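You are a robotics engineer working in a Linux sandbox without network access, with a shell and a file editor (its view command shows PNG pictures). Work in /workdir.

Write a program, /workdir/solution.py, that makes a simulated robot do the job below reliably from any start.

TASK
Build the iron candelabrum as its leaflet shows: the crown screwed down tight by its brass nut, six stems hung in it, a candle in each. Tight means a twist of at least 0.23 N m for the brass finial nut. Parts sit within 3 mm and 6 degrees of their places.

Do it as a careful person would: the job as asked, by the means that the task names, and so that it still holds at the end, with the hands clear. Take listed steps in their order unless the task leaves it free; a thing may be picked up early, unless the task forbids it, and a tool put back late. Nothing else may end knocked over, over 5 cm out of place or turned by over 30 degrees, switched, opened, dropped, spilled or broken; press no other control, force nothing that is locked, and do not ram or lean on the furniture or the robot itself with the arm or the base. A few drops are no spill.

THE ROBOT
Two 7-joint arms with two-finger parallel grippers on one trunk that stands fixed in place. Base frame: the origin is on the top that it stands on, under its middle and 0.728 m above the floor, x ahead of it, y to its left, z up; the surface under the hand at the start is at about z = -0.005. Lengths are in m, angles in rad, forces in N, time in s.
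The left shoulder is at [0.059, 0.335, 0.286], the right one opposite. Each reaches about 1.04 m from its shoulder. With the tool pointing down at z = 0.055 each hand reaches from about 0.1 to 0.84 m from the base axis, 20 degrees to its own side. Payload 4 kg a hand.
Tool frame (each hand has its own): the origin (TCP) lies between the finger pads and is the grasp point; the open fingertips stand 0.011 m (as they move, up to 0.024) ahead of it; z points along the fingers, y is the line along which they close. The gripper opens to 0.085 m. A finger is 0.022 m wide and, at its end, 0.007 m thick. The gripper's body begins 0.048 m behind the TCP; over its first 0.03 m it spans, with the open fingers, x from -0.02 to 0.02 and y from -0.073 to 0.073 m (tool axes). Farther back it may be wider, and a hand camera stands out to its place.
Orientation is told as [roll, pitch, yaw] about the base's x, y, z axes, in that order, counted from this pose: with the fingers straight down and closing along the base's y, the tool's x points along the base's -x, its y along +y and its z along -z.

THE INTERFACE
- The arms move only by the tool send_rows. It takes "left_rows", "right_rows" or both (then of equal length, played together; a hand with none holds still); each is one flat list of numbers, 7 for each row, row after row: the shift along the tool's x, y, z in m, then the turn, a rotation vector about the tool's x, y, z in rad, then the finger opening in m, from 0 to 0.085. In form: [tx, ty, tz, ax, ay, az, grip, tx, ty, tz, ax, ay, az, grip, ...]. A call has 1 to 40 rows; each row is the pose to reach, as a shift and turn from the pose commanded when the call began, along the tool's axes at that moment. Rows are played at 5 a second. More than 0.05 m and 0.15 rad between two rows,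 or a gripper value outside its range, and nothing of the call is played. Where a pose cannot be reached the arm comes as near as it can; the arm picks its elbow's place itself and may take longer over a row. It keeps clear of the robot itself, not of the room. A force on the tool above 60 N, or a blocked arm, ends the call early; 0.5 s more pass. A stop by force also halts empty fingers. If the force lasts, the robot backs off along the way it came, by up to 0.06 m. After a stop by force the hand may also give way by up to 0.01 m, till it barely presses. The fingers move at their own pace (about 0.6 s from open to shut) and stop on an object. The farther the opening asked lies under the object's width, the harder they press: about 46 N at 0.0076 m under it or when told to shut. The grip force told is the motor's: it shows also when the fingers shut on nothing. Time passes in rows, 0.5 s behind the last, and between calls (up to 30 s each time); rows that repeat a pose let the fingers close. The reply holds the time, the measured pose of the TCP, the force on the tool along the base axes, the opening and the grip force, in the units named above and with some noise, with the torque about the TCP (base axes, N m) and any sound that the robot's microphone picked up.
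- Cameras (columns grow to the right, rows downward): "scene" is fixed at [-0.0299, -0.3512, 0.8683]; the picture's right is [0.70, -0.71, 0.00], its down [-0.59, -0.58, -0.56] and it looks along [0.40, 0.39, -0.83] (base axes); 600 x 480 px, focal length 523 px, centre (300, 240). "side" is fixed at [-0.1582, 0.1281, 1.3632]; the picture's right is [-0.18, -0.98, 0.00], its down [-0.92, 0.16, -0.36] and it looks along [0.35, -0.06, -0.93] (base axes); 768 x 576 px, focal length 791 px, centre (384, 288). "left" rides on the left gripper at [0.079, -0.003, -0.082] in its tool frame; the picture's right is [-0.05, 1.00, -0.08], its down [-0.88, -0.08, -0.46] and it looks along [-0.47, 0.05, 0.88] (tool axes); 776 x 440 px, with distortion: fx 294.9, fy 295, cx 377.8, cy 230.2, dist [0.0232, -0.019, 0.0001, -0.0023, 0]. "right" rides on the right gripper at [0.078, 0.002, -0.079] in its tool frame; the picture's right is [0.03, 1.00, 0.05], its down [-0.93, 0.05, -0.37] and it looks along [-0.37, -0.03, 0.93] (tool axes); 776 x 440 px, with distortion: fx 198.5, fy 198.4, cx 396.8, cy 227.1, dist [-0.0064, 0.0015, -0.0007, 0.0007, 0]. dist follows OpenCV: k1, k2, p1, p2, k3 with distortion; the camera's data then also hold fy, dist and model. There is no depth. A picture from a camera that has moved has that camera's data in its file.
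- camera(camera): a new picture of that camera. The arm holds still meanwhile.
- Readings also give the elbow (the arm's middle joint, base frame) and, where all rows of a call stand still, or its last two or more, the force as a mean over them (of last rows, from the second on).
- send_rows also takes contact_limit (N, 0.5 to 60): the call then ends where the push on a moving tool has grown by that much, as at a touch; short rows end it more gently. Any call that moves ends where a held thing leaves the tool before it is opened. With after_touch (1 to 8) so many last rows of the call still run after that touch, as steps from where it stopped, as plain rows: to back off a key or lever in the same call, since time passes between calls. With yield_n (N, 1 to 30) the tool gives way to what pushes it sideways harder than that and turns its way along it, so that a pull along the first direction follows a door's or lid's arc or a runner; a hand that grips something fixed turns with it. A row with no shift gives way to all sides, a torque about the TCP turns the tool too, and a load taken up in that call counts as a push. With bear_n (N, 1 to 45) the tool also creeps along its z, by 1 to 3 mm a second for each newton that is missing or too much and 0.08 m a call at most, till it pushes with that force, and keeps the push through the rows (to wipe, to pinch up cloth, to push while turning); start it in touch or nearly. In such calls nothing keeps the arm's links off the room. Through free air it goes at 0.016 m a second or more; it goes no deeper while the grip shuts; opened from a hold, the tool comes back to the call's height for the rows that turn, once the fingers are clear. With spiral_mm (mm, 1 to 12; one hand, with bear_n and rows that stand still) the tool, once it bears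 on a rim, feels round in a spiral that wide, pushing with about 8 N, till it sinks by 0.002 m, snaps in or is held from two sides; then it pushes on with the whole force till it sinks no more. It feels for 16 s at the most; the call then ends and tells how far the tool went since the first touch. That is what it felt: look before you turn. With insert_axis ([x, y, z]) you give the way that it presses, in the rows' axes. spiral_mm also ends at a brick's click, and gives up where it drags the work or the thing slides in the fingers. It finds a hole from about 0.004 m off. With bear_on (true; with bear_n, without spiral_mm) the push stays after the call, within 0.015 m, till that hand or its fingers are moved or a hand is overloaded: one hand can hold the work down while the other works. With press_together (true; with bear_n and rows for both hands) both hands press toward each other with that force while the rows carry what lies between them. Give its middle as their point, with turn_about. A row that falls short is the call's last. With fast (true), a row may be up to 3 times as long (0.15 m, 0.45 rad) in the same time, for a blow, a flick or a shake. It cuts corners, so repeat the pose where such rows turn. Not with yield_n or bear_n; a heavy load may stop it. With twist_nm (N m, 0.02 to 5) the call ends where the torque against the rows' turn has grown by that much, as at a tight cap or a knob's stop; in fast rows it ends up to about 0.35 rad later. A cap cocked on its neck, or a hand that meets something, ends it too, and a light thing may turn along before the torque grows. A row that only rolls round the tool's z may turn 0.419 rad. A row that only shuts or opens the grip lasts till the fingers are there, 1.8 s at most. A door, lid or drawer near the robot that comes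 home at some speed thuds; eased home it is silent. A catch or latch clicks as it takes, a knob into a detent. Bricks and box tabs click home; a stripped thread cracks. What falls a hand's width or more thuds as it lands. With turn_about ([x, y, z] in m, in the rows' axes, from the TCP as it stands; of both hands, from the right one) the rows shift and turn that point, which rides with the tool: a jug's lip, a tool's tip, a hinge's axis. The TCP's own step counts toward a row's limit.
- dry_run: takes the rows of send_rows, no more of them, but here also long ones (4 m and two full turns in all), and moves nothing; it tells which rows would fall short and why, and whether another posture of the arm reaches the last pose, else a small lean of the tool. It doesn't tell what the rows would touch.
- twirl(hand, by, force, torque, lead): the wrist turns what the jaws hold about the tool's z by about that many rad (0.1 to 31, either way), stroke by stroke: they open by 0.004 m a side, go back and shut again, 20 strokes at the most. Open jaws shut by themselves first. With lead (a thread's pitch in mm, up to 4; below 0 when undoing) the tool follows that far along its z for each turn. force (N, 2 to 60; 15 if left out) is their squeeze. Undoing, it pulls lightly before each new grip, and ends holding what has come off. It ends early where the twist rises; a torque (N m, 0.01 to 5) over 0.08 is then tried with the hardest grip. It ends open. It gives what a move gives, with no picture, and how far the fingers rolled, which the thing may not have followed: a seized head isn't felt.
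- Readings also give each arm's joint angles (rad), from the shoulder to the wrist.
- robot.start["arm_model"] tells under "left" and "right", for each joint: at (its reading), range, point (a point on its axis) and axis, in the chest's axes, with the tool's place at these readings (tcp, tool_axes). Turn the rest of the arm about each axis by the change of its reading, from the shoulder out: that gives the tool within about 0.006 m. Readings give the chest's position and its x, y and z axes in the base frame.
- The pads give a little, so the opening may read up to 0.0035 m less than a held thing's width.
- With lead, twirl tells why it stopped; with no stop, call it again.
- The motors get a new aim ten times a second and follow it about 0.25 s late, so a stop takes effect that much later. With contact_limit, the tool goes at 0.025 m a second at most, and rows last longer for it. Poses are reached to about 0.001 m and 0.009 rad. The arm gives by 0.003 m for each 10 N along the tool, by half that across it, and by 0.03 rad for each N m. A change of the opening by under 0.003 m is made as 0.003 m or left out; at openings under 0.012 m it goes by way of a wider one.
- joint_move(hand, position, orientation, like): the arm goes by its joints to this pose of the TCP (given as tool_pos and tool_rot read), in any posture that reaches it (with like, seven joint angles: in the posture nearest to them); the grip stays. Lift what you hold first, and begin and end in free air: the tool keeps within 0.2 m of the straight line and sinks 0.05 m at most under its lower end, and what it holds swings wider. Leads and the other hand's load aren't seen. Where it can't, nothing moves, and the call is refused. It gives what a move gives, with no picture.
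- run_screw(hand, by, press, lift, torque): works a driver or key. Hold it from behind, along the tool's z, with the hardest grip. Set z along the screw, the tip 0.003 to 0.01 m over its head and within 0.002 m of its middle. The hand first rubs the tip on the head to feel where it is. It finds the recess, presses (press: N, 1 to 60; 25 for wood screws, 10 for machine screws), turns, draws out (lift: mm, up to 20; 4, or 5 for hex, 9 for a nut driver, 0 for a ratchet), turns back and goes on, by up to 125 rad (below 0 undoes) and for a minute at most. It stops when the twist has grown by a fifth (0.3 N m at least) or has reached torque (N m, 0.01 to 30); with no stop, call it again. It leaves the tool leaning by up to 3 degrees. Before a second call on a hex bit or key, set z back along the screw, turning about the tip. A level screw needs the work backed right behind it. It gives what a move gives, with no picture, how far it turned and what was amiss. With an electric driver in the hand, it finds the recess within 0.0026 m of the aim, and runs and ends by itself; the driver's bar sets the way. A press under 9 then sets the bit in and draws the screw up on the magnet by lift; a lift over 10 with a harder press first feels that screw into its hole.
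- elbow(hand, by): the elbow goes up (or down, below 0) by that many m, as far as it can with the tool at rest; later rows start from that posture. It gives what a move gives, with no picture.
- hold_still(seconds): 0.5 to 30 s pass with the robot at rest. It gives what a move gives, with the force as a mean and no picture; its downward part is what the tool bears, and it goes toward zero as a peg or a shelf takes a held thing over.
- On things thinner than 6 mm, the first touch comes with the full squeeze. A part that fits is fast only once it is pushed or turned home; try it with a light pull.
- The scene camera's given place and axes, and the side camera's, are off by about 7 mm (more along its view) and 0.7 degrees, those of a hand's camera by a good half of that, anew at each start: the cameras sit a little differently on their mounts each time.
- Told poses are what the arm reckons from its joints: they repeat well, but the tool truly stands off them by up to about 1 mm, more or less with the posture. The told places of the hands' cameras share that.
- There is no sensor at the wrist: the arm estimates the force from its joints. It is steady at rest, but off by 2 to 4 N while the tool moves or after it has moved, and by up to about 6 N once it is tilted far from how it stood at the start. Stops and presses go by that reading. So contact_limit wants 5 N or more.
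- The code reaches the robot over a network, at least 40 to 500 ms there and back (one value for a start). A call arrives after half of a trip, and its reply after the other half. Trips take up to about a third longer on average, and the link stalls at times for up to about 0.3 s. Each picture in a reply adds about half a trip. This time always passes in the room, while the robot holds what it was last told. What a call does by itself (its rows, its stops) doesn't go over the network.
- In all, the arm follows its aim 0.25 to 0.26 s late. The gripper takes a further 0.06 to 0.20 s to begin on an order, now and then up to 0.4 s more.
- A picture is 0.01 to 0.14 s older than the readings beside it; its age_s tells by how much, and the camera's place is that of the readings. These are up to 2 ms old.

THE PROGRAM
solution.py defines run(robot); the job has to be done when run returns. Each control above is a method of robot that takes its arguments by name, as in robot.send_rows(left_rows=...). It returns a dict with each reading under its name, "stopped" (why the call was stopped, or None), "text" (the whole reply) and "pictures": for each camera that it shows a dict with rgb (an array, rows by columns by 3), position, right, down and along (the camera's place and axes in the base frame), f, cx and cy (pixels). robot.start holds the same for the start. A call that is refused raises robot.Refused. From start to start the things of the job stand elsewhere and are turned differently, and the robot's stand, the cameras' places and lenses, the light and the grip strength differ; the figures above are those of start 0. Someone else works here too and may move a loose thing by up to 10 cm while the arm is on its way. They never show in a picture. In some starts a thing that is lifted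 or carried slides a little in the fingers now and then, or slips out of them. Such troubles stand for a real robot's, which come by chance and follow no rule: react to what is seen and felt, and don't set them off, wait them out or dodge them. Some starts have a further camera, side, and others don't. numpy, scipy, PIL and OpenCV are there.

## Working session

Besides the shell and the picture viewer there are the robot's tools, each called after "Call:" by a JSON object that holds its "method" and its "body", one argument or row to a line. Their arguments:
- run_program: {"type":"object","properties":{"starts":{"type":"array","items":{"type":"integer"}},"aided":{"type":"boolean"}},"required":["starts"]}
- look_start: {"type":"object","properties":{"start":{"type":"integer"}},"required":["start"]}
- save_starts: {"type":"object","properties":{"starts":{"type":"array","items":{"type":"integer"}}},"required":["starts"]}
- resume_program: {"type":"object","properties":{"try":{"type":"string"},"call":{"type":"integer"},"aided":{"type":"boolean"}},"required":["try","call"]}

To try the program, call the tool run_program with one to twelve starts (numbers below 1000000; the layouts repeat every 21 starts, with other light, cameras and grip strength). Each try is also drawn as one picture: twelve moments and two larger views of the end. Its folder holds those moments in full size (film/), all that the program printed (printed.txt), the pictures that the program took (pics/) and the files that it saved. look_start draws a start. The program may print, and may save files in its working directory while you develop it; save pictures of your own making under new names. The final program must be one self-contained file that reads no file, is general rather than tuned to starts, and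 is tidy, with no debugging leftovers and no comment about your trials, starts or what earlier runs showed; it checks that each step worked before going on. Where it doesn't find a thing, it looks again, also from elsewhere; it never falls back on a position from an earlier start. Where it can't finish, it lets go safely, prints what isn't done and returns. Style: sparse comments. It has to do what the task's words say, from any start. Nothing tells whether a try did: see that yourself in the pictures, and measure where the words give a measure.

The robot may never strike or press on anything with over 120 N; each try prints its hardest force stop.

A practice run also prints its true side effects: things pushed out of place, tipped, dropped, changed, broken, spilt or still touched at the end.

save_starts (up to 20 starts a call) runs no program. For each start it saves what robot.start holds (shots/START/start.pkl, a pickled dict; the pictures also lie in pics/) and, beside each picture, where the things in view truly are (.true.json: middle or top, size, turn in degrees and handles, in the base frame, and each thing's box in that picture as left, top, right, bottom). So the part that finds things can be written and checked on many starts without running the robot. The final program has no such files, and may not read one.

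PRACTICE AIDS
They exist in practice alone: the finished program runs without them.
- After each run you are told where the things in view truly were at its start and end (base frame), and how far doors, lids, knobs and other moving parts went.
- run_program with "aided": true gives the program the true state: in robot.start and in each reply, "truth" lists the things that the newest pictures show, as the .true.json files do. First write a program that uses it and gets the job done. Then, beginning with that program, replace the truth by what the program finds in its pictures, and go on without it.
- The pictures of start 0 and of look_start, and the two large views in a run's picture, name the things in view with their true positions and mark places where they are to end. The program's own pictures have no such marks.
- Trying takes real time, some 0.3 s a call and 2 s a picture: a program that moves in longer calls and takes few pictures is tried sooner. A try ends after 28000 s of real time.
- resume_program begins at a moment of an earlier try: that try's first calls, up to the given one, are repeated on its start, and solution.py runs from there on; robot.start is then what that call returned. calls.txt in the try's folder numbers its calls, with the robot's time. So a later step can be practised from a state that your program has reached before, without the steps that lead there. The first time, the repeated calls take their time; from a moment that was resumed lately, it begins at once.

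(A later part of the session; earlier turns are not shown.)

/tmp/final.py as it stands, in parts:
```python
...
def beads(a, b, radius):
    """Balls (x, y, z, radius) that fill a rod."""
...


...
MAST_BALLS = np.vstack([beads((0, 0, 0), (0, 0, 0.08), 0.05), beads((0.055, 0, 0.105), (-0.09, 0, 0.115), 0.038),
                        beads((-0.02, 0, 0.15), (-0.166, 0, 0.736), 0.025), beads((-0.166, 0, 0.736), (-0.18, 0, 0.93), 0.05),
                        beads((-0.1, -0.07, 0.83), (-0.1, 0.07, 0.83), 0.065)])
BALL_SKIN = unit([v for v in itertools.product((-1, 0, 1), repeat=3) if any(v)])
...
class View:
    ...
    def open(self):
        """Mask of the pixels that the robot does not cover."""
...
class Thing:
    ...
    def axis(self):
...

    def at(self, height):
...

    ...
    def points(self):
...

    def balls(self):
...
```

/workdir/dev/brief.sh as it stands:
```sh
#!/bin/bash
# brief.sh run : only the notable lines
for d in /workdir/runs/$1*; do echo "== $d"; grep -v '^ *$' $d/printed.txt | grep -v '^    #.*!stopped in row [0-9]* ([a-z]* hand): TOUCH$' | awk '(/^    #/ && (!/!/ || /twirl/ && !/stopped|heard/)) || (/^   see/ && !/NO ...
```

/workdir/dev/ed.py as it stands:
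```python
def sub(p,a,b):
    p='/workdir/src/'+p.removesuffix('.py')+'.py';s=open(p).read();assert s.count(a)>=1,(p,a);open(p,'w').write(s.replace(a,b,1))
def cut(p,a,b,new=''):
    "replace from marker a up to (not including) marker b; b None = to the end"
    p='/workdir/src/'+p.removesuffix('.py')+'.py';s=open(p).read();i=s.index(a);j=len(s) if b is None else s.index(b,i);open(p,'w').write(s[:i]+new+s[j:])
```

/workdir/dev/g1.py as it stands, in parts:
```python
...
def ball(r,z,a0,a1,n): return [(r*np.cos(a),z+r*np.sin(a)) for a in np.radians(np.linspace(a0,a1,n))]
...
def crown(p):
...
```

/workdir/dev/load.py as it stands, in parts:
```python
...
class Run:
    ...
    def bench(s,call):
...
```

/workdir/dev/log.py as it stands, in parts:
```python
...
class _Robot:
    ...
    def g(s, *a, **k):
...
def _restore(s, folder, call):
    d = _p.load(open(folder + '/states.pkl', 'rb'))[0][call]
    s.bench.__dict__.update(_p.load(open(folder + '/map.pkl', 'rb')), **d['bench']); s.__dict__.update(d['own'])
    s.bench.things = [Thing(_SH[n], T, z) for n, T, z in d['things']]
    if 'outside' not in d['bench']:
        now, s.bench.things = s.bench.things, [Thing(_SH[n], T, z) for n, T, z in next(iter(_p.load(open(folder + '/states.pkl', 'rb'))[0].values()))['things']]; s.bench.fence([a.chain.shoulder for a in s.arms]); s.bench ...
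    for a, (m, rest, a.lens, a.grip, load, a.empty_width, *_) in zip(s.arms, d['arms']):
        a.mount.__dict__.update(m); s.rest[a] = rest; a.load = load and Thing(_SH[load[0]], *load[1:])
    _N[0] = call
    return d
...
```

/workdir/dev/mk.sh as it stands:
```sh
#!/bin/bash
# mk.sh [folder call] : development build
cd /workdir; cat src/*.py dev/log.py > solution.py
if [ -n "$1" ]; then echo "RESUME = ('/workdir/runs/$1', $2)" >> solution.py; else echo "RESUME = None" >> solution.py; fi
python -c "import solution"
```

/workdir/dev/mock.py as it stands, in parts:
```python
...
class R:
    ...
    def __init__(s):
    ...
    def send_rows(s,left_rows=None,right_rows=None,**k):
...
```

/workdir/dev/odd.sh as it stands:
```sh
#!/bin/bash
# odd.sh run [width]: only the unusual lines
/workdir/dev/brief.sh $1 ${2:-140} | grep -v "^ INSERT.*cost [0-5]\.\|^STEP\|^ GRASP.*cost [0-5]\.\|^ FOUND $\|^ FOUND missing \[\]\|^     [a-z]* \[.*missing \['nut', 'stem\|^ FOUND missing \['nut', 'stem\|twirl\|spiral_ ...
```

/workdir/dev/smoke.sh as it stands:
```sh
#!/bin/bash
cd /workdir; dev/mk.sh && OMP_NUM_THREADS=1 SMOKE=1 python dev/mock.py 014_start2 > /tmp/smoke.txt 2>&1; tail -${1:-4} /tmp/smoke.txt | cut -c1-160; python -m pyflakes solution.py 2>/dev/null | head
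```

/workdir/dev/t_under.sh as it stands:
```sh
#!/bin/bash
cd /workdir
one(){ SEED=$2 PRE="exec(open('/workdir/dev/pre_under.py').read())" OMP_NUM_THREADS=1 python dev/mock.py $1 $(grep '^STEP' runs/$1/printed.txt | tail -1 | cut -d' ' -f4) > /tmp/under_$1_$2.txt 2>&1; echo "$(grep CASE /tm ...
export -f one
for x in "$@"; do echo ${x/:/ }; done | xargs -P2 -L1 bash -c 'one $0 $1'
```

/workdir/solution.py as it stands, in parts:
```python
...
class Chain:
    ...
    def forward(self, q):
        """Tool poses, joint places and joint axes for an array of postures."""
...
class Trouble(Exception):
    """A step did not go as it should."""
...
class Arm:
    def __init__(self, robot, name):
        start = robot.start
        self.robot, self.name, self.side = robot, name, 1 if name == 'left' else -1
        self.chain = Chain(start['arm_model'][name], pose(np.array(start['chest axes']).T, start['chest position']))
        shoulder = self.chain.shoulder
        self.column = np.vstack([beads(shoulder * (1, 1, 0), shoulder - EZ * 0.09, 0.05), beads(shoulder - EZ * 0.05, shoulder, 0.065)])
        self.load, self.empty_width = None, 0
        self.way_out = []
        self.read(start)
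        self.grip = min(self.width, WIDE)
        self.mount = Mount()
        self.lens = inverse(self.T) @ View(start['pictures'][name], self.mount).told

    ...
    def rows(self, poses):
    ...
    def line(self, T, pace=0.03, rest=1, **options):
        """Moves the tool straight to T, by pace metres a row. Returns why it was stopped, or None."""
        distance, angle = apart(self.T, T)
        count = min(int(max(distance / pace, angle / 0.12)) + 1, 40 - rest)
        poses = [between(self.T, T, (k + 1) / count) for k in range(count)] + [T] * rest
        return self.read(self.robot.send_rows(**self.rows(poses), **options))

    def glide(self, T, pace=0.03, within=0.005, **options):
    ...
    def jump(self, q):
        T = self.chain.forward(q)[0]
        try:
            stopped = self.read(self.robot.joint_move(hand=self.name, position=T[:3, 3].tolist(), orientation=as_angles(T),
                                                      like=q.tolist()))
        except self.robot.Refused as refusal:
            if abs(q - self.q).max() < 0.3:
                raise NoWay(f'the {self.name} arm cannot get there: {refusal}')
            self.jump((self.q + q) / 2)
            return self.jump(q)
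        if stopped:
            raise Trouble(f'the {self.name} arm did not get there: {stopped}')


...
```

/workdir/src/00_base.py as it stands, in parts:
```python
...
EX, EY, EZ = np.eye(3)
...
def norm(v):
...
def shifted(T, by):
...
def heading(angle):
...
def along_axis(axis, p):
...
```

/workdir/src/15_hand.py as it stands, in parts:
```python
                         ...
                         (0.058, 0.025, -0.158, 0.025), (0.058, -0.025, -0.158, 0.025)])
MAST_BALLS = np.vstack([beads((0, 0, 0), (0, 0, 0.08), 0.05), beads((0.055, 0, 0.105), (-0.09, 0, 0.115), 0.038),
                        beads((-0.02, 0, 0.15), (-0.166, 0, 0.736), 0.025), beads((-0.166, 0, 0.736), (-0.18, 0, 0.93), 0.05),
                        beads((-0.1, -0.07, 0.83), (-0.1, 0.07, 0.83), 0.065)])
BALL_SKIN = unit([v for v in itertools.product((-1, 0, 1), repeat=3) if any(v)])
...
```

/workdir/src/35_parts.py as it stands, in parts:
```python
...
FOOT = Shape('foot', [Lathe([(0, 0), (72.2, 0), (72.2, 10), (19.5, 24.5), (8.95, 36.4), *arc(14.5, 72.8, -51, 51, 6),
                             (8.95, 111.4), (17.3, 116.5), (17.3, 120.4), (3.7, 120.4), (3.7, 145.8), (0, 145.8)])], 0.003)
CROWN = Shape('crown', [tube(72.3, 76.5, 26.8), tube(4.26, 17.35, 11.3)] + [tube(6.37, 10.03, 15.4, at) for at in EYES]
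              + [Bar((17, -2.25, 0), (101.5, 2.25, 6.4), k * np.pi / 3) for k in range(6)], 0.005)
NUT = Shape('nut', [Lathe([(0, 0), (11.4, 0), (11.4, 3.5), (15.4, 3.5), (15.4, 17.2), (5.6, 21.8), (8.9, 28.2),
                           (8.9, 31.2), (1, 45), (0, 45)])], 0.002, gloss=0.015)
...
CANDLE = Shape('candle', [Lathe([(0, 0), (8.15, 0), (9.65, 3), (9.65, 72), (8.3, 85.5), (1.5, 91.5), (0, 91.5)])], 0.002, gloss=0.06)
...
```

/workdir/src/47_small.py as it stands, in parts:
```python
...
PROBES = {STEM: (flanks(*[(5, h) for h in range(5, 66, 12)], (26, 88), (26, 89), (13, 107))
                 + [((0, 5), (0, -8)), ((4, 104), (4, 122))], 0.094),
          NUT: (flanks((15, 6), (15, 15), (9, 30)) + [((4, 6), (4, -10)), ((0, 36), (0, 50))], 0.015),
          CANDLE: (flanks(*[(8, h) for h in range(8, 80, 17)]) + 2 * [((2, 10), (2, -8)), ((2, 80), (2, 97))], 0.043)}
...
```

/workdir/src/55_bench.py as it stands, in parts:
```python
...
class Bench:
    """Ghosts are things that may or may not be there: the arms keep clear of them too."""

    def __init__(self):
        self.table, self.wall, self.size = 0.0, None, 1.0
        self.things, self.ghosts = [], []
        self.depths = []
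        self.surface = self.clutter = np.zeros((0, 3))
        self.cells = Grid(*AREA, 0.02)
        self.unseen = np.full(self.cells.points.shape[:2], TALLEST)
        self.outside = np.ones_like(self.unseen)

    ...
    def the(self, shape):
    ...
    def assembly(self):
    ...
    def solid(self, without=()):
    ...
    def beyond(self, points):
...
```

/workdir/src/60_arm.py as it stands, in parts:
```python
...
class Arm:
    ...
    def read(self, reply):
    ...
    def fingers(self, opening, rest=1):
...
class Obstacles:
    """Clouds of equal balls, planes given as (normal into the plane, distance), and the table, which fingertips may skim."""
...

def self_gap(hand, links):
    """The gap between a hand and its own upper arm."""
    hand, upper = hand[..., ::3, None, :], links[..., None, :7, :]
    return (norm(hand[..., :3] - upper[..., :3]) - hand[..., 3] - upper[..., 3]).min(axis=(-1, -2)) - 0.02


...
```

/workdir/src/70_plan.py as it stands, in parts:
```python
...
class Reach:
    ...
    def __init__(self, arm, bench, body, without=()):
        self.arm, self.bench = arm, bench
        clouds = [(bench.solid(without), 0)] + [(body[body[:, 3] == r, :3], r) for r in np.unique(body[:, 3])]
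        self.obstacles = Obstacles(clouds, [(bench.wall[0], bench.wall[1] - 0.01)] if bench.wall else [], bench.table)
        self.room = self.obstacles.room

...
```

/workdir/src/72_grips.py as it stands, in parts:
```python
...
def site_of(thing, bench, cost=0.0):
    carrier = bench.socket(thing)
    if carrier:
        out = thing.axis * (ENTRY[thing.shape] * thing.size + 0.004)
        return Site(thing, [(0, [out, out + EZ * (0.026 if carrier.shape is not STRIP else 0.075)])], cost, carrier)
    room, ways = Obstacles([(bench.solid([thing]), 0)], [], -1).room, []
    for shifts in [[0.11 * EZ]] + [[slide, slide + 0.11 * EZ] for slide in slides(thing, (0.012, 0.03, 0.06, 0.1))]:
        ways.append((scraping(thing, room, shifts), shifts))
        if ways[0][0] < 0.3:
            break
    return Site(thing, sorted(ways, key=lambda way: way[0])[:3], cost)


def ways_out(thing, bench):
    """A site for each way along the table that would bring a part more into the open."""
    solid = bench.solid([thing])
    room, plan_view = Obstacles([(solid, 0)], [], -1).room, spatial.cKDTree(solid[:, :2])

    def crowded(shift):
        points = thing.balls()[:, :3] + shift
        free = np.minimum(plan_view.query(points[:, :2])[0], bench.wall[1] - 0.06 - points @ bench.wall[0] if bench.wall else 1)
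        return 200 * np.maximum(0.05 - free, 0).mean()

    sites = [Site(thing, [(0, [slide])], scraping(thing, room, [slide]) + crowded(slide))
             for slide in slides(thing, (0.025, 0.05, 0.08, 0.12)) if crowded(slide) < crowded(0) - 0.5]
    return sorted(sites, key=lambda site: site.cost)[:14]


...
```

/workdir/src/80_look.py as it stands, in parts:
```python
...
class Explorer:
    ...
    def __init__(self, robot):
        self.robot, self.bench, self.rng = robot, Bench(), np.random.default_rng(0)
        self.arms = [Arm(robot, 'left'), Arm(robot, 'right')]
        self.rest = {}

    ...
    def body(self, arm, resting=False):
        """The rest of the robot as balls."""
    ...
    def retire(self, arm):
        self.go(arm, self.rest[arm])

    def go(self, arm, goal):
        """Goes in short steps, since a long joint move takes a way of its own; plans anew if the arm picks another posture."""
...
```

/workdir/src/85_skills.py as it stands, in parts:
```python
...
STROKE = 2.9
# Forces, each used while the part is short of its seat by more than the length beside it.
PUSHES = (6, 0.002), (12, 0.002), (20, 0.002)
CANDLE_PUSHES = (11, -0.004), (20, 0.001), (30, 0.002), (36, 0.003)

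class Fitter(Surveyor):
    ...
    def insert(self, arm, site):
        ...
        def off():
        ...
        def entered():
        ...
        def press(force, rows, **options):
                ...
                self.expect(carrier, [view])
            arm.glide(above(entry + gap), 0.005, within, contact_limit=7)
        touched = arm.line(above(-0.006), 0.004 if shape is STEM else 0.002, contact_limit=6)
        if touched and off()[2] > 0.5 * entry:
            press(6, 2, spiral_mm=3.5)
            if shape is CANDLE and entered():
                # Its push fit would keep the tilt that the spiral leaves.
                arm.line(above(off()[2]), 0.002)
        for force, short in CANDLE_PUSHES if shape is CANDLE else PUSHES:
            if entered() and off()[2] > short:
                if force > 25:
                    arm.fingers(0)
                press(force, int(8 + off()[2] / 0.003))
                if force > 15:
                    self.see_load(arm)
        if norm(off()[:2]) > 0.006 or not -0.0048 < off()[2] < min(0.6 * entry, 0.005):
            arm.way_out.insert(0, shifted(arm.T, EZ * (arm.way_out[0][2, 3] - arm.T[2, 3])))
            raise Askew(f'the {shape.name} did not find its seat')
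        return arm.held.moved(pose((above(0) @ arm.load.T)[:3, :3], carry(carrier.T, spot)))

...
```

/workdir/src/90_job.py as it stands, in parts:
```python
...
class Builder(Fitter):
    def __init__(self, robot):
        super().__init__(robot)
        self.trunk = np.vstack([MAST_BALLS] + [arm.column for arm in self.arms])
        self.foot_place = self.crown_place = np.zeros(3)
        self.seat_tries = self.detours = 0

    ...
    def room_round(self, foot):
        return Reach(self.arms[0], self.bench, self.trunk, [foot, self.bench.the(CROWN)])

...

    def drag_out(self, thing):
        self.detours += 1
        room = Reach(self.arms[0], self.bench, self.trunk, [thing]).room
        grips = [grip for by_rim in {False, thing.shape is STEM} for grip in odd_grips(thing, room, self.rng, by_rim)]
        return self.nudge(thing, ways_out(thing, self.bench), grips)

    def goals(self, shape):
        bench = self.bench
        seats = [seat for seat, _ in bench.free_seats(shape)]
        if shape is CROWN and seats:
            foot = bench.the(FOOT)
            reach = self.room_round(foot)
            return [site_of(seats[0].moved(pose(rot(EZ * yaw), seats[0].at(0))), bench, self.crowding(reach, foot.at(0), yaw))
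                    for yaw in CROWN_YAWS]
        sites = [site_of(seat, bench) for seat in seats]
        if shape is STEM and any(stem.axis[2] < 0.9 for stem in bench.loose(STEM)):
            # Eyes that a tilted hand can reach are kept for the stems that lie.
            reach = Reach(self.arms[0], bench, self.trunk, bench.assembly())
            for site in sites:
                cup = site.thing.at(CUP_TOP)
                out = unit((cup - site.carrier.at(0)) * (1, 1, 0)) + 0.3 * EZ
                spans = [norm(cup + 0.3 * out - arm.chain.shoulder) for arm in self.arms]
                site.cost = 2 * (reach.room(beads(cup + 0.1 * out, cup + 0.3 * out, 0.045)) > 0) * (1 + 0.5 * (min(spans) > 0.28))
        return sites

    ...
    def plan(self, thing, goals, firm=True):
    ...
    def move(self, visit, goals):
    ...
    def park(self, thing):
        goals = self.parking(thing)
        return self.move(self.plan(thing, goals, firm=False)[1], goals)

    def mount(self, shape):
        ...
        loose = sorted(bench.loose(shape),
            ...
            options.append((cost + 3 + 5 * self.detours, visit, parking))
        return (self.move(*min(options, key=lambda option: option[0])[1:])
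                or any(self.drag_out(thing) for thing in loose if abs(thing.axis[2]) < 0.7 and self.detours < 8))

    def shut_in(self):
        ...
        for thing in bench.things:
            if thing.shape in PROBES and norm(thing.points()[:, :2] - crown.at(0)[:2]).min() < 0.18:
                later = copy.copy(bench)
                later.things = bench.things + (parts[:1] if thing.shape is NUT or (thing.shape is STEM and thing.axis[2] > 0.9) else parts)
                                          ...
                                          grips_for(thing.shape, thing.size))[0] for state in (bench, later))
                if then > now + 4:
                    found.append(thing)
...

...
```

```bash
cd /workdir && cat > dev/t_push.py <<'EOF'
import re,glob,sys,numpy as np,collections
D=collections.defaultdict(list)
for f in sorted(glob.glob('/workdir/runs/0[2-9]*/printed.txt')):
    if f.split('/')[-2]<(sys.argv[1] if len(sys.argv)>1 else '021'): continue
    for blk in open(f,errors='ignore').read().split(' INSERT ')[1:]:
        if not blk.startswith('candle') or 'inserted, off' not in blk.split('STEP')[0]: continue
        head=blk.split('inserted, off'); off=float(head[1].split(']')[0].split()[-1]); lean=int(re.search(r'lean (\d+)',blk)[1])
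        Z=[(float(m[1]),re.search(r'bear_n=(\d+)',m[0])) for m in re.finditer(r'send_ \w t\d+ \[\S+ \S+ (\S+)\].*',head[0])]
        P=[(int(b[1]),round(Z[i-1][0]-z,1)) for i,(z,b) in enumerate(Z) if b and int(b[1])>6]
        if P: D[P[-1][0]].append((off,lean,P,f.split('/')[-2]))
for k,L in sorted(D.items()):
    print(k,len(L),np.percentile([x[0] for x in L],[0,5,25,50,75,95,100]).round(1))
    for x in sorted(L,key=lambda x:-x[0])[:5 if k<20 else 40]: print('   ',x)
EOF
python dev/t_push.py
```

```text
11 84 [-2.4 -1.3 -0.8 -0.5 -0.3  0.1  0.3]
    (0.3, 0, [(11, 11.8)], '029_start46')
    (0.2, 0, [(11, 0.1)], '029_start26')
    (0.1, 0, [(11, 0.1)], '034_start125')
    (0.1, 0, [(11, 0.1)], '037_start206')
    (0.1, 29, [(11, 0.1)], '039_start1020')
12 11 [-0.8 -0.8 -0.6 -0.3  0.4  1.   1.1]
    (1.1, 0, [(12, 1.5)], '028_start22')
    (1.0, 0, [(12, 1.6)], '022_start18')
    (0.8, 14, [(12, 3.6)], '028_start25')
    (-0.1, 0, [(12, 6.2)], '022_start18')
    (-0.1, 0, [(12, 7.5)], '028_start27')
20 29 [-4.6 -2.5 -1.3 -0.7  0.   2.5  3.9]
    (3.9, 0, [(12, 0.0), (20, 0.4)], '021_start11')
    (2.6, 0, [(12, 0.2), (20, -0.1)], '027_start21')
    (2.4, 0, [(12, 0.0), (20, 0.2)], '021_start17')
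    (2.0, 0, [(12, 0.2), (20, 10.8)], '021_start12')
    (1.8, 59, [(12, 0.2), (20, 0.4)], '027_start21')
    (1.0, 0, [(12, 0.8), (20, 10.8)], '021_start12')
    (0.4, 14, [(12, 0.3), (20, 10.5)], '021_start12')
    (-0.0, 15, [(12, 1.6), (20, 10.7)], '021_start12')
    (-0.2, 14, [(12, 0.3), (20, 12.4)], '021_start12')
    (-0.2, 0, [(11, 0.7), (20, 7.0)], '029_start24')
    (-0.2, 0, [(11, 5.2), (20, 3.2)], '029_start46')
    (-0.6, 0, [(11, 0.8), (20, 10.0)], '033_start1004')
    (-0.7, 0, [(12, 2.7), (20, 6.3)], '028_start27')
    (-0.7, 0, [(11, 1.6), (20, 8.1)], '029_start24')
    (-0.7, 0, [(11, 0.3), (20, 4.4)], '031_start1004')
    (-0.8, 0, [(11, 6.6), (20, 4.8)], '029_start46')
    (-1.0, 0, [(11, 0.3), (20, 10.0)], '029_start24')
    (-1.0, 0, [(11, 0.0), (20, 9.9)], '031_start1004')
    (-1.2, 14, [(11, 3.2), (20, 11.6)], '031_start1007')
    (-1.2, 0, [(11, 0.2), (20, 13.2)], '039_start1014')
    (-1.3, 14, [(11, 0.2), (20, 11.9)], '029_start24')
    (-1.3, 0, [(11, 0.1), (20, 10.6)], '029_start24')
    (-1.3, 0, [(11, 5.5), (20, 11.9)], '029_start33')
    (-1.4, 0, [(11, 0.0), (20, 10.5)], '031_start1004')
    (-1.4, 0, [(11, 5.2), (20, 6.1)], '039_start1014')
    (-1.7, 0, [(11, 0.1), (20, 10.9)], '029_start24')
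    (-2.0, 0, [(11, 3.4), (20, 11.5)], '031_start1007')
    (-2.8, 14, [(12, 0.1), (20, 12.9)], '021_start12')
    (-4.6, 0, [(11, 4.1), (20, 12.0)], '031_start1007')
```

```bash
cd /workdir && for f in runs/02*/printed.txt; do grep -a -A22 "GRASP foot" $f | grep -a "contact_limit=30" | head -2 | cut -c1-90 | sed "s|^|${f:5:14}|"; done | head -14; for f in runs/029*/printed.txt; do grep -a -A12 "INSERT crown" $f | grep -a "contact_limit=7" | head -1 | cut -c1-90;  grep -a -A12 "INSERT stem" $f | grep -a "contact_limit=7" | head -1 | cut -c1-90; done | head -8
```

```text
028_start22/pr    #71 send_ l t147 [185.8 -199.8 129.7] F [ -0.  -0. -18.] w34.0 contact_limit=30
028_start22/pr    #72 send_ l t150 [206.7 -166.4 145.4] F [ -0.   0. -18.] w34.0 contact_limit=30
029_start23/pr    #76 send_ l t161 [293.0 -221.8 119.3] F [  0.  -1. -21.] w32.5 contact_limit=30
029_start23/pr    #77 send_ l t165 [313.7 -188.7 141.9] F [  0.  -1. -21.] w32.5 contact_limit=30
    #95 send_ l t202 [384.0 -189.8 172.3] F [ 1.  0. -6.] w1.7 contact_limit=7
    #192 send_ r t571 [404.6 -241.3 246.5] F [ 1. -0. -0.] w24.1 contact_limit=7
    #75 send_ r t160 [349.5 -13.5 166.3] F [ 0. -1. -6.] w1.6 contact_limit=7
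    #155 send_ r t476 [402.7 2.7 239.5] F [ 0.  0. -2.] w23.6 contact_limit=7
    #73 send_ l t172 [347.0 136.7 183.7] F [ 1.  0. -4.] w1.5 contact_limit=7
    #160 send_ r t519 [229.0 4.8 261.0] F [-1.  0. -1.] w25.2 contact_limit=7
    #87 send_ r t190 [353.8 -77.6 174.9] F [ 2.  2. -5.] w1.7 contact_limit=7
    #195 send_ r t647 [399.5 -113.9 250.8] F [ 0.  1. -1.] w24.5 contact_limit=7
```

```bash
cd /workdir && python - <<'EOF'
exec(open('dev/ed.py').read())
sub('85_skills','''# Forces, each used while the part is short of its seat by more than the length beside it.
''','''# Forces, each used while the part is short of its seat by more than the length beside it, or a candle still sinks.
''')
sub('85_skills','CANDLE_PUSHES = (11, -0.004), (20, 0.001), (30, 0.002), (36, 0.003)','CANDLE_PUSHES = (11, -0.004), (20, 0.0004), (25, 0.0004), (31, 0.0015), (37, 0.0025)')
sub('85_skills','''        for force, short in CANDLE_PUSHES if shape is CANDLE else PUSHES:
            if entered() and off()[2] > short:
                if force > 25:
                    arm.fingers(0)
                press(force, int(8 + off()[2] / 0.003))
''','''        sinking = False
        for force, short in CANDLE_PUSHES if shape is CANDLE else PUSHES:
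            height = off()[2]
            if entered() and (height > short or sinking):
                if force > 25:
                    arm.fingers(0)
                press(force, int(8 + height / 0.002))
                sinking = shape is CANDLE and off()[2] < height - 0.0015
''')
sub('15_hand','''MAST_BALLS = np.vstack([beads((0, 0, 0), (0, 0, 0.08), 0.05), beads((0.055, 0, 0.105), (-0.09, 0, 0.115), 0.038),
''','''MAST_BALLS = np.vstack([beads((0, 0, 0), (0, 0, 0.08), 0.05),
                        beads((0.055, -0.012, 0.096), (0.055, 0.012, 0.096), 0.025), beads((0.03, 0, 0.1), (-0.09, 0, 0.11), 0.038),
''')
sub('55_bench','''    def __init__(self):
        self.table, self.wall, self.size = 0.0, None, 1.0
''','''    def __init__(self, columns=()):
        self.trunk = np.vstack([MAST_BALLS, *columns])
        self.table, self.wall, self.size = 0.0, None, 1.0
''')
sub('80_look','''        self.robot, self.bench, self.rng = robot, Bench(), np.random.default_rng(0)
        self.arms = [Arm(robot, 'left'), Arm(robot, 'right')]
''','''        self.robot, self.rng = robot, np.random.default_rng(0)
        self.arms = [Arm(robot, 'left'), Arm(robot, 'right')]
        self.bench = Bench([arm.column for arm in self.arms])
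''')
sub('90_job','''        self.trunk = np.vstack([MAST_BALLS] + [arm.column for arm in self.arms])
''','')
sub('90_job','self.bench, self.trunk, [foot,','self.bench, self.bench.trunk, [foot,')
sub('90_job','self.bench, self.trunk, [thing]','self.bench, self.bench.trunk, [thing]')
sub('90_job','bench, self.trunk, bench.assembly()','bench, bench.trunk, bench.assembly()')
sub('60_arm','''def self_gap(hand, links):
''','''def clouds_of(balls, berth=0.0):
    return [(balls[balls[:, 3] == radius, :3], radius + berth) for radius in np.unique(balls[:, 3])]


def self_gap(hand, links):
''')
sub('70_plan','''[(bench.solid(without), 0)] + [(body[body[:, 3] == r, :3], r) for r in np.unique(body[:, 3])]''','''[(bench.solid(without), 0)] + clouds_of(body)''')
sub('72_grips','''Obstacles([(bench.solid([thing]), 0)], [], -1).room, []''','''Obstacles([(bench.solid([thing]), 0)] + clouds_of(bench.trunk, 0.015), [], -1).room, []''')
sub('72_grips','''    room, plan_view = Obstacles([(solid, 0)], [], -1).room, spatial.cKDTree(solid[:, :2])
''','''    room = Obstacles([(solid, 0)] + clouds_of(bench.trunk), [], -1).room
    plan_view = spatial.cKDTree(np.vstack([solid] + [ball[:3] + ball[3] * BALL_SKIN for ball in bench.trunk])[:, :2])
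''')
sub('90_job','''            if thing.shape in PROBES and norm(thing.points()[:, :2] - crown.at(0)[:2]).min() < 0.18:
''','''            if thing.shape in PROBES and norm(thing.points()[:, :2] - crown.at(0)[:2]).min() < (0.3 if thing.shape is NUT else 0.18):
''')
sub('90_job','if then > now + 4:','if then >= now + 4:')
sub('90_job','''        return self.move(self.plan(thing, goals, firm=False)[1], goals)
''','''        return self.move(self.plan(thing, goals, firm=False)[1], goals) or self.drag_out(thing)
''')
sub('90_job','''    def drag_out(self, thing):
        self.detours += 1
''','''    def drag_out(self, thing):
        if abs(thing.axis[2]) > 0.7 or self.detours >= 8:
            return False
        self.detours += 1
''')
sub('90_job','''        return (self.move(*min(options, key=lambda option: option[0])[1:])
                or any(self.drag_out(thing) for thing in loose if abs(thing.axis[2]) < 0.7 and self.detours < 8))
''','''        return self.move(*min(options, key=lambda option: option[0])[1:]) or any(map(self.drag_out, loose))
''')
EOF
sed -i "s/s.__dict__.update(d\['own'\])/s.__dict__.update({k: v for k, v in d['own'].items() if k != 'trunk'})/" dev/log.py
cat > dev/pre_nut.py <<'EOF'
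np.set_printoptions(precision=3,suppress=True,linewidth=200)
b=B.bench; seed=int(os.environ['SEED']); g=np.random.default_rng(seed); t=b.the(NUT)
room=Obstacles([(b.solid([t]),0)]+clouds_of(b.trunk),[],-1).room; flat=spatial.cKDTree(b.solid([t])[:,:2]); f=b.the(FOOT).at(0)
while seed:
    ax=heading(g.uniform(0,2*np.pi))
    if seed%2: p=g.permutation([np.zeros(3)]+[a.chain.shoulder for a in B.arms])[0]+g.uniform(.08,.11)*heading(g.uniform(-2.3,2.3))
    else: p=f+g.uniform(.11,.2)*heading(g.uniform(0,6.3))
    t.T=along_axis(ax,p-ax*.022); t.T=shifted(t.T,EZ*(b.table-t.points()[:,2].min()))
    if room(t.balls())>.008 and flat.query(t.points()[:,:2])[0].min()>.02 and norm((p-f)[:2])<.42 and p[0]>-.005 and norm((p-b.the(CROWN).at(0))[:2])>.12: break
print('CASE',sys.argv[1],seed,'nut',t.at(.022)[:2],'axis',t.axis[:2].round(1),'foot',f[:2])
Builder.check_all=lambda s:None
Builder.screw_down=lambda s:(print('NUT OK cpu%.0f'%time.process_time()),sys.exit())
EOF
cat > dev/t_nut.sh <<'EOF'
#!/bin/bash
cd /workdir
one(){ o=/tmp/nut_$1_$2.txt; SEED=$2 PRE="exec(open('/workdir/dev/pre_nut.py').read())" OMP_NUM_THREADS=1 timeout 500 python dev/mock.py $1 > $o 2>&1; echo "$(grep CASE $o) grasps $(grep -c 'GRASP nut' $o) noway $(grep -c 'no free' $o) $(tail -1 $o | cut -c1-30)"; }
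export -f one
for x in "$@"; do echo ${x/:/ }; done | xargs -P2 -L1 bash -c 'one $0 $1'
EOF
chmod +x dev/t_nut.sh; dev/mk.sh; dev/t_nut.sh 039_start1015:0 039_start1015:1; cut -c1-130 /tmp/nut_039_start1015_0.txt
```

```text
CASE 039_start1015 0 nut [0.088 0.01 ] axis [ 0.7 -0.7] foot [ 0.224 -0.032] grasps 3 noway 0 NUT OK cpu23
CASE 039_start1015 1 nut [ 0.039 -0.077] axis [0.7 0.7] foot [ 0.224 -0.032] grasps 3 noway 0 NUT OK cpu27
CASE 039_start1015 0 nut [0.088 0.01 ] axis [ 0.7 -0.7] foot [ 0.224 -0.032]
STEP at call 90 t0 cpu0 [0, 0, 0, 0]
 GRASP foot [223.8 -31.6 -4.6] t0.0 left cost 1.3 lean 0 w33/51 way [0.0 0.0 12.0]
STEP at call 90 t41 cpu2 [0, 0, 0, 0]
 GRASP nut [73.9 25.4 9.7] t91.4 left cost 12.1 lean 31 w29/37 way [40.4 -44.4 3.0]
 LAY nut [97.1 140.1 10.2] t90.0 left cost 7.8 lean 30 w29/47 way [0.0 0.0 60.0]
STEP at call 90 t75 cpu10 [0, 0, 0, 0]
 GRASP crown [255.1 274.9 -5.4] t0.0 right cost 2.2 lean 0 w3/21 way [0.0 0.0 110.0]
 INSERT crown [236.2 -9.9 110.7] t0.0 right cost 0.9 lean 0 w3/21 way [0.0 0.0 28.3]
   inserted, off [-0.0 -0.0 0.0]
STEP at call 90 t130 cpu17 [1, 0, 0, 0]
 GRASP nut [97.1 140.1 10.2] t90.0 right cost 1.1 lean 0 w29/47 way [0.0 0.0 110.0]
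 LAY nut [251.2 250.1 10.2] t90.0 right cost 6.3 lean 0 w29/47 way [0.0 0.0 60.0]
STEP at call 90 t161 cpu22 [1, 0, 0, 0]
 GRASP nut [251.2 250.0 10.2] t90.0 right cost 1.5 lean 29 w29/47 way [0.0 0.0 110.0]
 INSERT nut [236.2 -9.9 129.4] t0.0 right cost 4.4 lean 59 w29/41 way [0.0 0.0 9.6]
   inserted, off [-0.0 -0.0 -0.0]
STEP at call 90 t199 cpu23 [1, 1, 0, 0]
NUT OK cpu23
```

```bash
cd /workdir && A=""; k=2; for r in $(ls -d runs/02[189]_* runs/03[49]_* | while read d; do [ -f $d/map.pkl ] && basename $d; done); do A="$A $r:$k $r:$((k+1))"; k=$((k+2)); done; echo $A | wc -w; dev/t_nut.sh $A > /tmp/nut_all.txt; grep -c "NUT OK" /tmp/nut_all.txt; grep -v "grasps [123] noway 0 NUT OK" /tmp/nut_all.txt
```

```text
62
57
CASE 021_start13 9 nut [0.088 0.424] axis [ 0.7 -0.7] foot [0.351 0.126] grasps 1 noway 0 UNDONE ['1 x nut not in place'
CASE 021_start16 13 nut [0.036 0.406] axis [ 0.9 -0.3] foot [0.32  0.217] grasps 1 noway 0 UNDONE ['1 x nut not in place'
CASE 028_start28 26 nut [0.342 0.07 ] axis [-1.   0.1] foot [0.222 0.015] grasps 4 noway 0 NUT OK cpu33
CASE 029_start24 37 nut [0.109 0.397] axis [-0.3 -1. ] foot [0.305 0.039] grasps 1 noway 0 UNDONE ['1 x nut not in place'
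CASE 029_start46 45 nut [0.114 0.42 ] axis [-0.5 -0.9] foot [0.393 0.164] grasps 1 noway 0 UNDONE ['1 x nut not in place'
CASE 029_start72 49 nut [0.15  0.388] axis [-1.  -0.1] foot [0.409 0.076] grasps 1 noway 0 UNDONE ['1 x nut not in place'
```

```bash
cd /workdir && for f in 029_start72_49 029_start46_45 021_start13_9; do cut -c1-130 /tmp/nut_$f.txt | grep -v "crown\|inserted"; done; grep -o "nut \[[^]]*\]" /tmp/nut_all.txt | tr -d 'nut[]' | awk '$2>0.3||$2<-0.3' | tr '\n' ';'
```

```text
CASE 029_start72 49 nut [0.15  0.388] axis [-1.  -0.1] foot [0.409 0.076]
STEP at call 60 t0 cpu1 [0, 0, 0, 0]
STEP at call 60 t48 cpu9 [1, 0, 0, 0]
 GRASP nut [171.2 389.7 7.3] t90.0 right cost 3.0 lean 19 w30/47 way [11.2 22.3 3.0]
STEP at call 60 t86 cpu18 [1, 0, 0, 0]
STEP at call 60 t86 cpu25 [1, 0, 0, 0]
UNDONE ['1 x nut not in place', '6 x stem not in place', '6 x candle not in place', 'the nut is not tight'] t86 cpu32
CASE 029_start46 45 nut [0.114 0.42 ] axis [-0.5 -0.9] foot [0.393 0.164]
STEP at call 55 t0 cpu1 [0, 0, 0, 0]
STEP at call 55 t48 cpu6 [1, 0, 0, 0]
 GRASP nut [124.4 439.5 12.1] t90.0 left cost 3.4 lean 35 w31/49 way [11.9 22.0 3.0]
STEP at call 55 t69 cpu16 [1, 0, 0, 0]
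STEP at call 55 t69 cpu23 [1, 0, 0, 0]
UNDONE ['1 x nut not in place', '6 x stem not in place', '6 x candle not in place', 'the nut is not tight'] t69 cpu30
CASE 021_start13 9 nut [0.088 0.424] axis [ 0.7 -0.7] foot [0.351 0.126]
STEP at call 47 t0 cpu1 [0, 0, 0, 0]
STEP at call 47 t36 cpu2 [1, 0, 0, 0]
 GRASP nut [73.3 439.8 13.3] t90.0 left cost 13.0 lean 48 w17/29 way [7.2 23.9 3.0]
STEP at call 47 t75 cpu9 [1, 0, 0, 0]
STEP at call 47 t75 cpu14 [1, 0, 0, 0]
UNDONE ['1 x nut not in place', '6 x stem not in place', '6 x candle not in place', 'the nut is not tight'] t75 cpu19
  0.092 -0.428; 0.088 0.424; 0.036 0.406; 0.109 0.397;  0.119 -0.4  ; 0.114 0.42 ; 0.15  0.388; 0.418 0.407; 0.141 0.304;  0.146 -0.328;
```

```bash
cd /workdir && python - <<'EOF'
exec(open('dev/ed.py').read())
sub('72_grips','''    room = Obstacles([(solid, 0)] + clouds_of(bench.trunk), [], -1).room
    plan_view = spatial.cKDTree(np.vstack([solid] + [ball[:3] + ball[3] * BALL_SKIN for ball in bench.trunk])[:, :2])
''','''    room, plan_view = Obstacles([(solid, 0)] + clouds_of(bench.trunk), [], -1).room, spatial.cKDTree(solid[:, :2])
''')
sub('72_grips','''        return 200 * np.maximum(0.05 - free, 0).mean()
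''','''        to_trunk = norm(points[:, None, :2] - bench.trunk[:, :2]).min()
        return 200 * np.maximum(0.05 - free, 0).mean() + 40 * max(0.22 - to_trunk, 0) + 25 * max(bench.beyond(points).max(), 0)
''')
EOF
dev/mk.sh; dev/t_nut.sh 021_start13:9 021_start16:13 029_start24:37 029_start46:45 029_start72:49; grep -h "GRASP nut" /tmp/nut_029_start72_49.txt /tmp/nut_021_start13_9.txt /tmp/nut_021_start16_13.txt | cut -c1-120
```

```text
CASE 021_start13 9 nut [0.088 0.424] axis [ 0.7 -0.7] foot [0.351 0.126] grasps 2 noway 0 NUT OK cpu12
CASE 021_start16 13 nut [0.036 0.406] axis [ 0.9 -0.3] foot [0.32  0.217] grasps 2 noway 0 NUT OK cpu16
CASE 029_start24 37 nut [0.109 0.397] axis [-0.3 -1. ] foot [0.305 0.039] grasps 2 noway 0 NUT OK cpu20
CASE 029_start46 45 nut [0.114 0.42 ] axis [-0.5 -0.9] foot [0.393 0.164] grasps 1 noway 0 UNDONE ['1 x nut not in place'
CASE 029_start72 49 nut [0.15  0.388] axis [-1.  -0.1] foot [0.409 0.076] grasps 3 noway 0 NUT OK cpu23
 GRASP nut [171.2 389.7 7.3] t90.0 right cost 5.0 lean 19 w30/47 way [119.8 7.0 3.0]
 GRASP nut [291.0 396.6 7.3] t90.0 right cost 1.2 lean 15 w30/47 way [0.0 0.0 110.0]
 GRASP nut [159.3 140.2 7.3] t90.0 left cost 2.5 lean 30 w30/48 way [0.0 0.0 110.0]
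 GRASP nut [73.3 439.8 13.3] t90.0 left cost 17.0 lean 48 w17/29 way [116.8 27.6 3.0]
 GRASP nut [190.0 467.4 13.3] t90.0 right cost 3.1 lean 45 w30/48 way [0.0 0.0 110.0]
 GRASP nut [14.2 413.2 12.6] t90.0 left cost 36.7 lean 47 w18/37 way [117.9 22.3 3.0]
 GRASP nut [132.1 435.5 12.6] t90.0 right cost 8.7 lean 21 w32/40 way [0.0 0.0 110.0]
```

```bash
cd /workdir && ls /tmp/under_*.txt | wc -l; echo before: $(for f in /tmp/under_*.txt; do tail -1 $f | grep -q "UNDONE \[\]" || basename $f; done); A=$(ls /tmp/under_*.txt | sed 's|/tmp/under_||;s|.txt||;s|_\([0-9]*\)$|:\1|'); dev/t_under.sh $A > /tmp/under_all.out; grep -c "UNDONE \[\]" /tmp/under_all.out; grep -v "UNDONE \[\]" /tmp/under_all.out
```

```text
14
before: under_021_start17_2.txt under_022_start10_11.txt
12
CASE 021_start15 10 pan at [-0.023 -0.024] axis [-0.78   0.574] grasps 0 noway 0 UNDONE ['1 x stem not in place', '1 x ca
CASE 022_start10 11 pan at [ 0.    -0.025] axis [-0.625 -0.74 ] grasps 0 noway 0 UNDONE ['1 x stem not in place', '1 x ca
```

```bash
cd /workdir && dev/odd.sh 039_start1020 130 | head -40
```

```text
== /workdir/runs/039_start1020
    #1 send_ l t1 [542.2 -29.4 392.6] F [-1.  0. -1.] w85.1 !left hand out of reach, approached as far as the arm can: row 4 (row 
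   see nut [304.0 -68.3 11.9] t91.0 moved [-0.0 0.1 -0.2] m0.30 n2 NOT SEEN  TRUE [76.7 -17.3 -1.5] t90
the nut is not where it should be
    #135 joint l t301 [154.1 -106.6 124.5] F [-0. -1. -1.] w0.0 !heard: thud !stopped (left hand): the held thing left the tool
the nut slipped out of the left hand
   see stem [231.7 117.1 -1.1] t75.6 moved [2.0 6.4 0.2] m0.19 n1 NOT SEEN  TRUE [-7.0 -4.8 -0.8] t76
the stem is not where it should be
   see candle [280.4 -607.0 2.7] t8.2 moved [0.3 0.2 0.1] m0.10 n1 NOT SEEN  TRUE [1.6 7.6 -2.3] t0
the candle is not where it should be
The candelabrum is built.
END t1391 cpu142 calls 601 pics 142
```

```bash
cd /workdir && python - <<'EOF'
exec(open('dev/ed.py').read())
sub('72_grips','''        to_trunk = norm(points[:, None, :2] - bench.trunk[:, :2]).min()
        return 200 * np.maximum(0.05 - free, 0).mean() + 40 * max(0.22 - to_trunk, 0) + 25 * max(bench.beyond(points).max(), 0)
''','''        out_of_reach = 25 * max(bench.beyond(points).max(), 0) - 40 * to_trunk(points) if to_trunk(thing.balls()) < 0.15 else 0
        return 200 * np.maximum(0.05 - free, 0).mean() + out_of_reach
''')
sub('72_grips','''    def crowded(shift):
''','''    def to_trunk(points):
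        return norm(points[:, None, :2] - bench.trunk[:, :2]).min()

    def crowded(shift):
''')
EOF
dev/mk.sh; dev/t_under.sh 021_start15:10 021_start17:2; awk '{printf "%s:%s%.0f ", $1, substr($4,1,1), $2-t; t=$2}' runs/038_start1020/calls.txt | tr ' ' '\n' | sed -n 130,330p | tr '\n' ' '; ls runs/038_start1020/pics | grep png | sed -n 40,85p | tr '\n' ' '
```

```text
CASE 021_start15 10 pan at [-0.023 -0.024] axis [-0.78   0.574] grasps 0 noway 0 UNDONE ['1 x stem not in place', '1 x ca
CASE 021_start17 2 pan at [ 0.053 -0.019] axis [0.913 0.324] grasps 2 noway 0 UNDONE [] t151 cpu38
130:c0 131:s6 132:j3 133:j4 134:j3 135:j3 136:j3 137:j2 138:j3 139:j3 140:c0 141:s3 142:c0 143:s2 144:s2 145:s5 146:j2 147:j2 148:c0 149:s1 150:s3 151:s2 152:s2 153:c0 154:s2 155:j2 156:j2 157:c0 158:s3 159:c0 160:s2 161:s2 162:s5 163:j2 164:j2 165:j2 166:j2 167:c0 168:s2 169:c0 170:s1 171:s2 172:s1 173:s2 174:c0 175:s2 176:j3 177:j3 178:j3 179:j3 180:j3 181:j3 182:j3 183:c0 184:s3 185:c0 186:s2 187:s2 188:t8 189:s5 190:t9 191:s5 192:t9 193:s5 194:t9 195:s5 196:t9 197:s5 198:t9 199:s5 200:t9 201:s5 202:t9 203:s5 204:t9 205:s5 206:t9 207:s5 208:t9 209:s5 210:t9 211:s5 212:t9 213:s5 214:t9 215:s5 216:t9 217:s5 218:t9 219:s5 220:t14 221:s1 222:c0 223:t12 224:c0 225:s1 226:c0 227:t12 228:c0 229:s1 230:s2 231:c0 232:c0 233:s2 234:j3 235:j3 236:j3 237:j3 238:j3 239:j3 240:c0 241:s3 242:c0 243:s2 244:s2 245:s4 246:s2 247:j3 248:j2 249:c0 250:s2 251:c0 252:s2 253:s5 254:s2 255:s2 256:c0 257:s3 258:j2 259:j2 260:c0 261:s3 262:c0 263:s2 264:s2 265:s4 266:s2 267:j3 268:j2 269:j2 270:c0 271:s2 272:c0 273:s2 274:s1 275:j3 276:j2 277:j2 278:j2 279:c0 280:j2 281:c0 282:j3 283:j2 284:j2 285:c0 286:j3 287:j3 288:c0 289:j27 290:j3 291:j3 292:j4 293:j2 294:j2 295:j2 296:j2 297:j2 298:j2 299:c0 300:s2 301:s3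 302:s2 303:s2 304:c0 305:s4 306:j3 307:j2 308:c0 309:s3 310:c0 311:s2 312:s2 313:s4 314:s2 315:j3 316:j2 317:j2 318:c0 319:s2 320:c0 321:s1 322:s5 323:s1 324:s2 325:c0 326:s3 327:j3 328:c0 329:s3 330:c0 149_left.png 152_left.png 158_left.png 170_right.png 172_right.png 179_right.png 184_right.png 189_right.png 191_right.png 200_right.png 202_right.png 207_right.png 217_left.png 219_left.png 265_left.png 267_left.png 269_left.png 271_left.png 274_left.png 275_left.png 284_right.png 286_right.png 293_right.png 295_right.png 301_right.png 305_right.png 307_right.png 315_right.png 317_right.png 325_left.png 327_left.png 331_left.png 334_left.png 346_right.png 351_right.png 355_right.png 358_right.png 366_right.png 368_right.png 373_right.png 376_right.png 378_right.png 388_right.png 390_right.png 395_right.png 405_left.png 
```

View /workdir/runs/038_start1020/film.png

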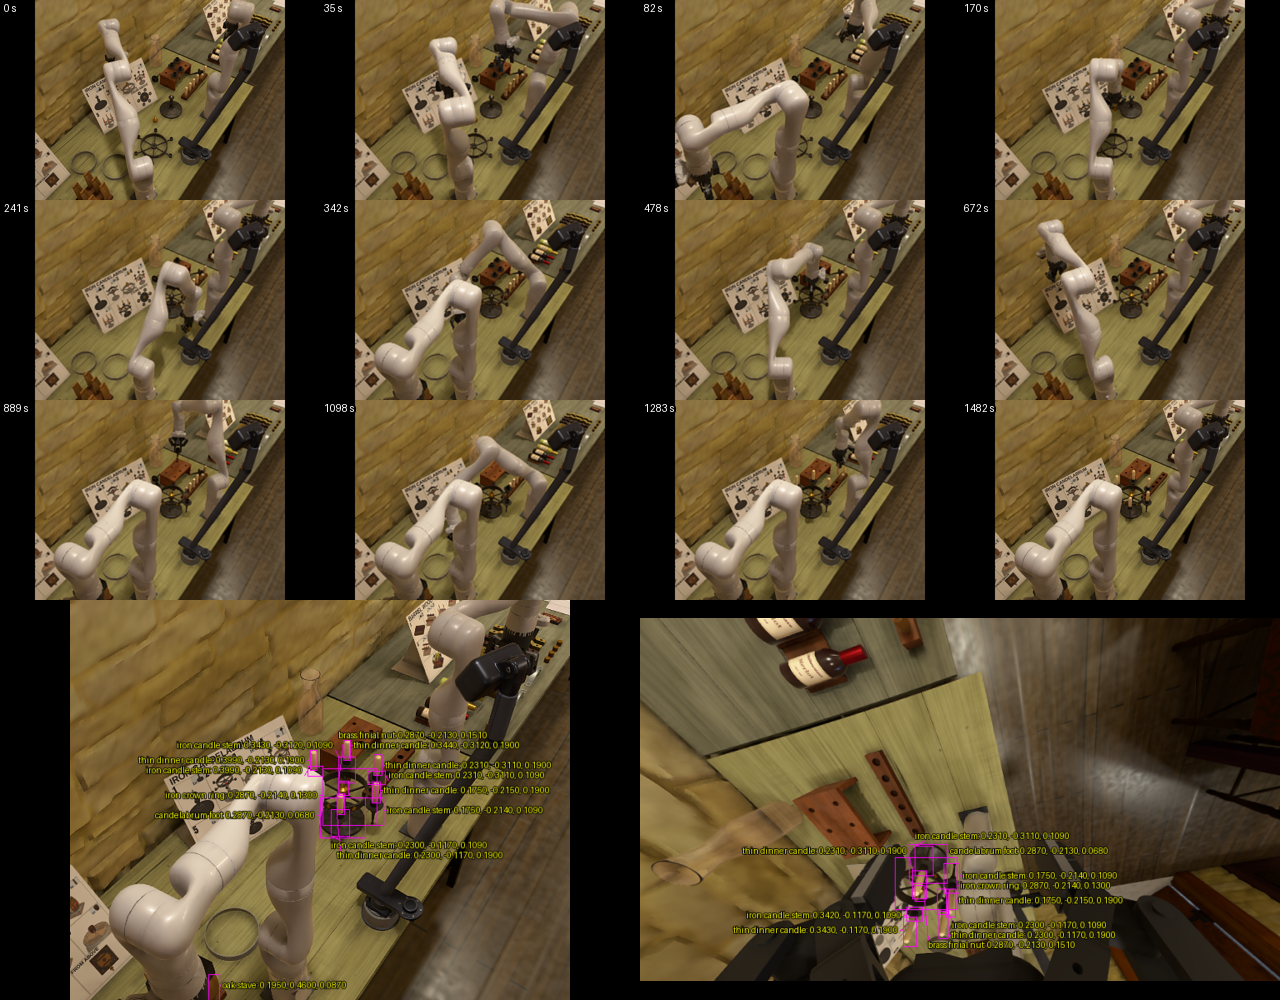

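```bash
cd /workdir && python - <<'EOF'
exec(open('dev/ed.py').read())
sub('80_look','''        self.go(arm, self.rest[arm])
''','''        """Takes an arm to rest; one that is hemmed in first goes back the way it came."""
        for _ in range(min(len(arm.trail), 16)):
            try:
                return self.go(arm, self.rest[arm])
            except NoWay:
                arm.step_back()
        self.go(arm, self.rest[arm])
''')
sub('60_arm','''        self.way_out = []
''','''        self.way_out, self.trail = [], []
''')
sub('60_arm','''        return self.read(self.robot.send_rows(**self.rows(poses), **options))
''','''        self.trail = []
        return self.read(self.robot.send_rows(**self.rows(poses), **options))
''')
sub('60_arm','''        T = self.chain.forward(q)[0]
        try:
''','''        T, before = self.chain.forward(q)[0], self.q
        try:
''')
sub('60_arm','''        if stopped:
            raise Trouble(f'the {self.name} arm did not get there: {stopped}')
''','''        self.trail.append(before)
        if stopped:
            raise Trouble(f'the {self.name} arm did not get there: {stopped}')

    def step_back(self):
        *trail, last = self.trail
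        self.jump(last)
        self.trail = trail
''')
EOF
cat final_v2.py dev/log.py > solution.py; echo "RESUME=None" >> solution.py; dev/t_under.sh 021_start15:10; dev/smoke.sh; sed -n 75,130p src/80_look.py
```

```text
CASE 021_start15 10 pan at [-0.023 -0.024] axis [-0.78   0.574] grasps 2 noway 0 UNDONE [] t136 cpu50
   see candle [222.2 -135.2 133.3] t0.0 moved [0.1 0.2 -1.0] m0.11 n3  
 FOUND missing [] hints []
STEP at call 467 t0 cpu60 [1, 1, 6, 6]
UNDONE [] t1510 cpu60
        for k in np.argsort(costs):
            q, awkward = reach.postures(tools[k]) if gaps[k] > 0.015 and costs[k] < 25 and len(found) < 40 else ((), ())
            if len(q):
                total = costs[k] + awkward + travel_cost(arm.q, q)
                found.append((total.min(), arm, tools[k], q[total.argmin()]))
        return found

    def snap_from(self, choices, close=False):
        for _, arm, T, q in sorted(choices, key=lambda choice: choice[0])[:3]:
            try:
                self.travel(arm, T, q)
                return [self.snap(arm, close)]
            except NoWay as trouble:
                print(trouble)
        return []

    def look(self, target, azimuth, slant, distance, close=False):
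        """A picture of the target from about this side, slant from the vertical and distance, if there is one."""
        choices = []
        for arm in self.empty_arms():
            lens = arm.lens @ pose(rot(EX * 0.2))
            tools, costs = [], []
            for turn, share, more in itertools.product((0, -0.5, 0.5), (1, 0.6, 0.2), (0, 0.06, 0.14)):
                out = np.sin(slant * share) * heading(azimuth + turn) + np.cos(slant * share) * EZ
                for roll in np.arange(8) * np.pi / 4:
                    tools.append(along_axis(-out, target + out * (distance + more)) @ pose(rot(EZ * roll)) @ inverse(lens))
                    costs.append(2 * abs(turn) + 4 * (1 - share) + 20 * more + 0.5 * lean(tools[-1]) ** 2)
            choices += self.choices(arm, tools, np.array(costs))
        return self.snap_from(choices, close)

    def look_round(self, target, slant, distance, count=5):
        first = self.rng.uniform(0, 2 * np.pi)
        return [view for k in range(count) for view in self.look(target, first + 2 * np.pi * k / count, slant, distance)]

    def tour(self, stops):
        views = []
        for (x, y, yaw, pitch), arm in itertools.product(stops, self.empty_arms()):
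            place = np.array([x, y * arm.side, TALLEST + 0.06])
            if self.bench.wall:
                normal, distance = self.bench.wall
                place -= normal * max(0, place @ normal - distance + 0.18)
            ways = list(itertools.product((0, -20, 20, -40, 40), (1, 0.5, 0)))
            tools = [tool_down(place, np.radians(yaw + turn) * arm.side) @ pose(rot(-EY * np.radians(pitch * share)))
                     for turn, share in ways]
            views += self.snap_from(self.choices(arm, tools, np.array([abs(turn) / 30 + 4 * (1 - share) for turn, share in ways])))
        return views

    def choose_rest(self, arm):
        angles = np.radians([100, 125, 150, 75]) * arm.side
        tools = [tool_down(arm.chain.shoulder + 0.27 * heading(a) + 0.17 * EZ, a + np.pi) for a in angles]
        choices = self.choices(arm, tools, 2.0 * np.arange(len(tools)))
        return min(choices, key=lambda choice: choice[0])[3] if choices else arm.q
```

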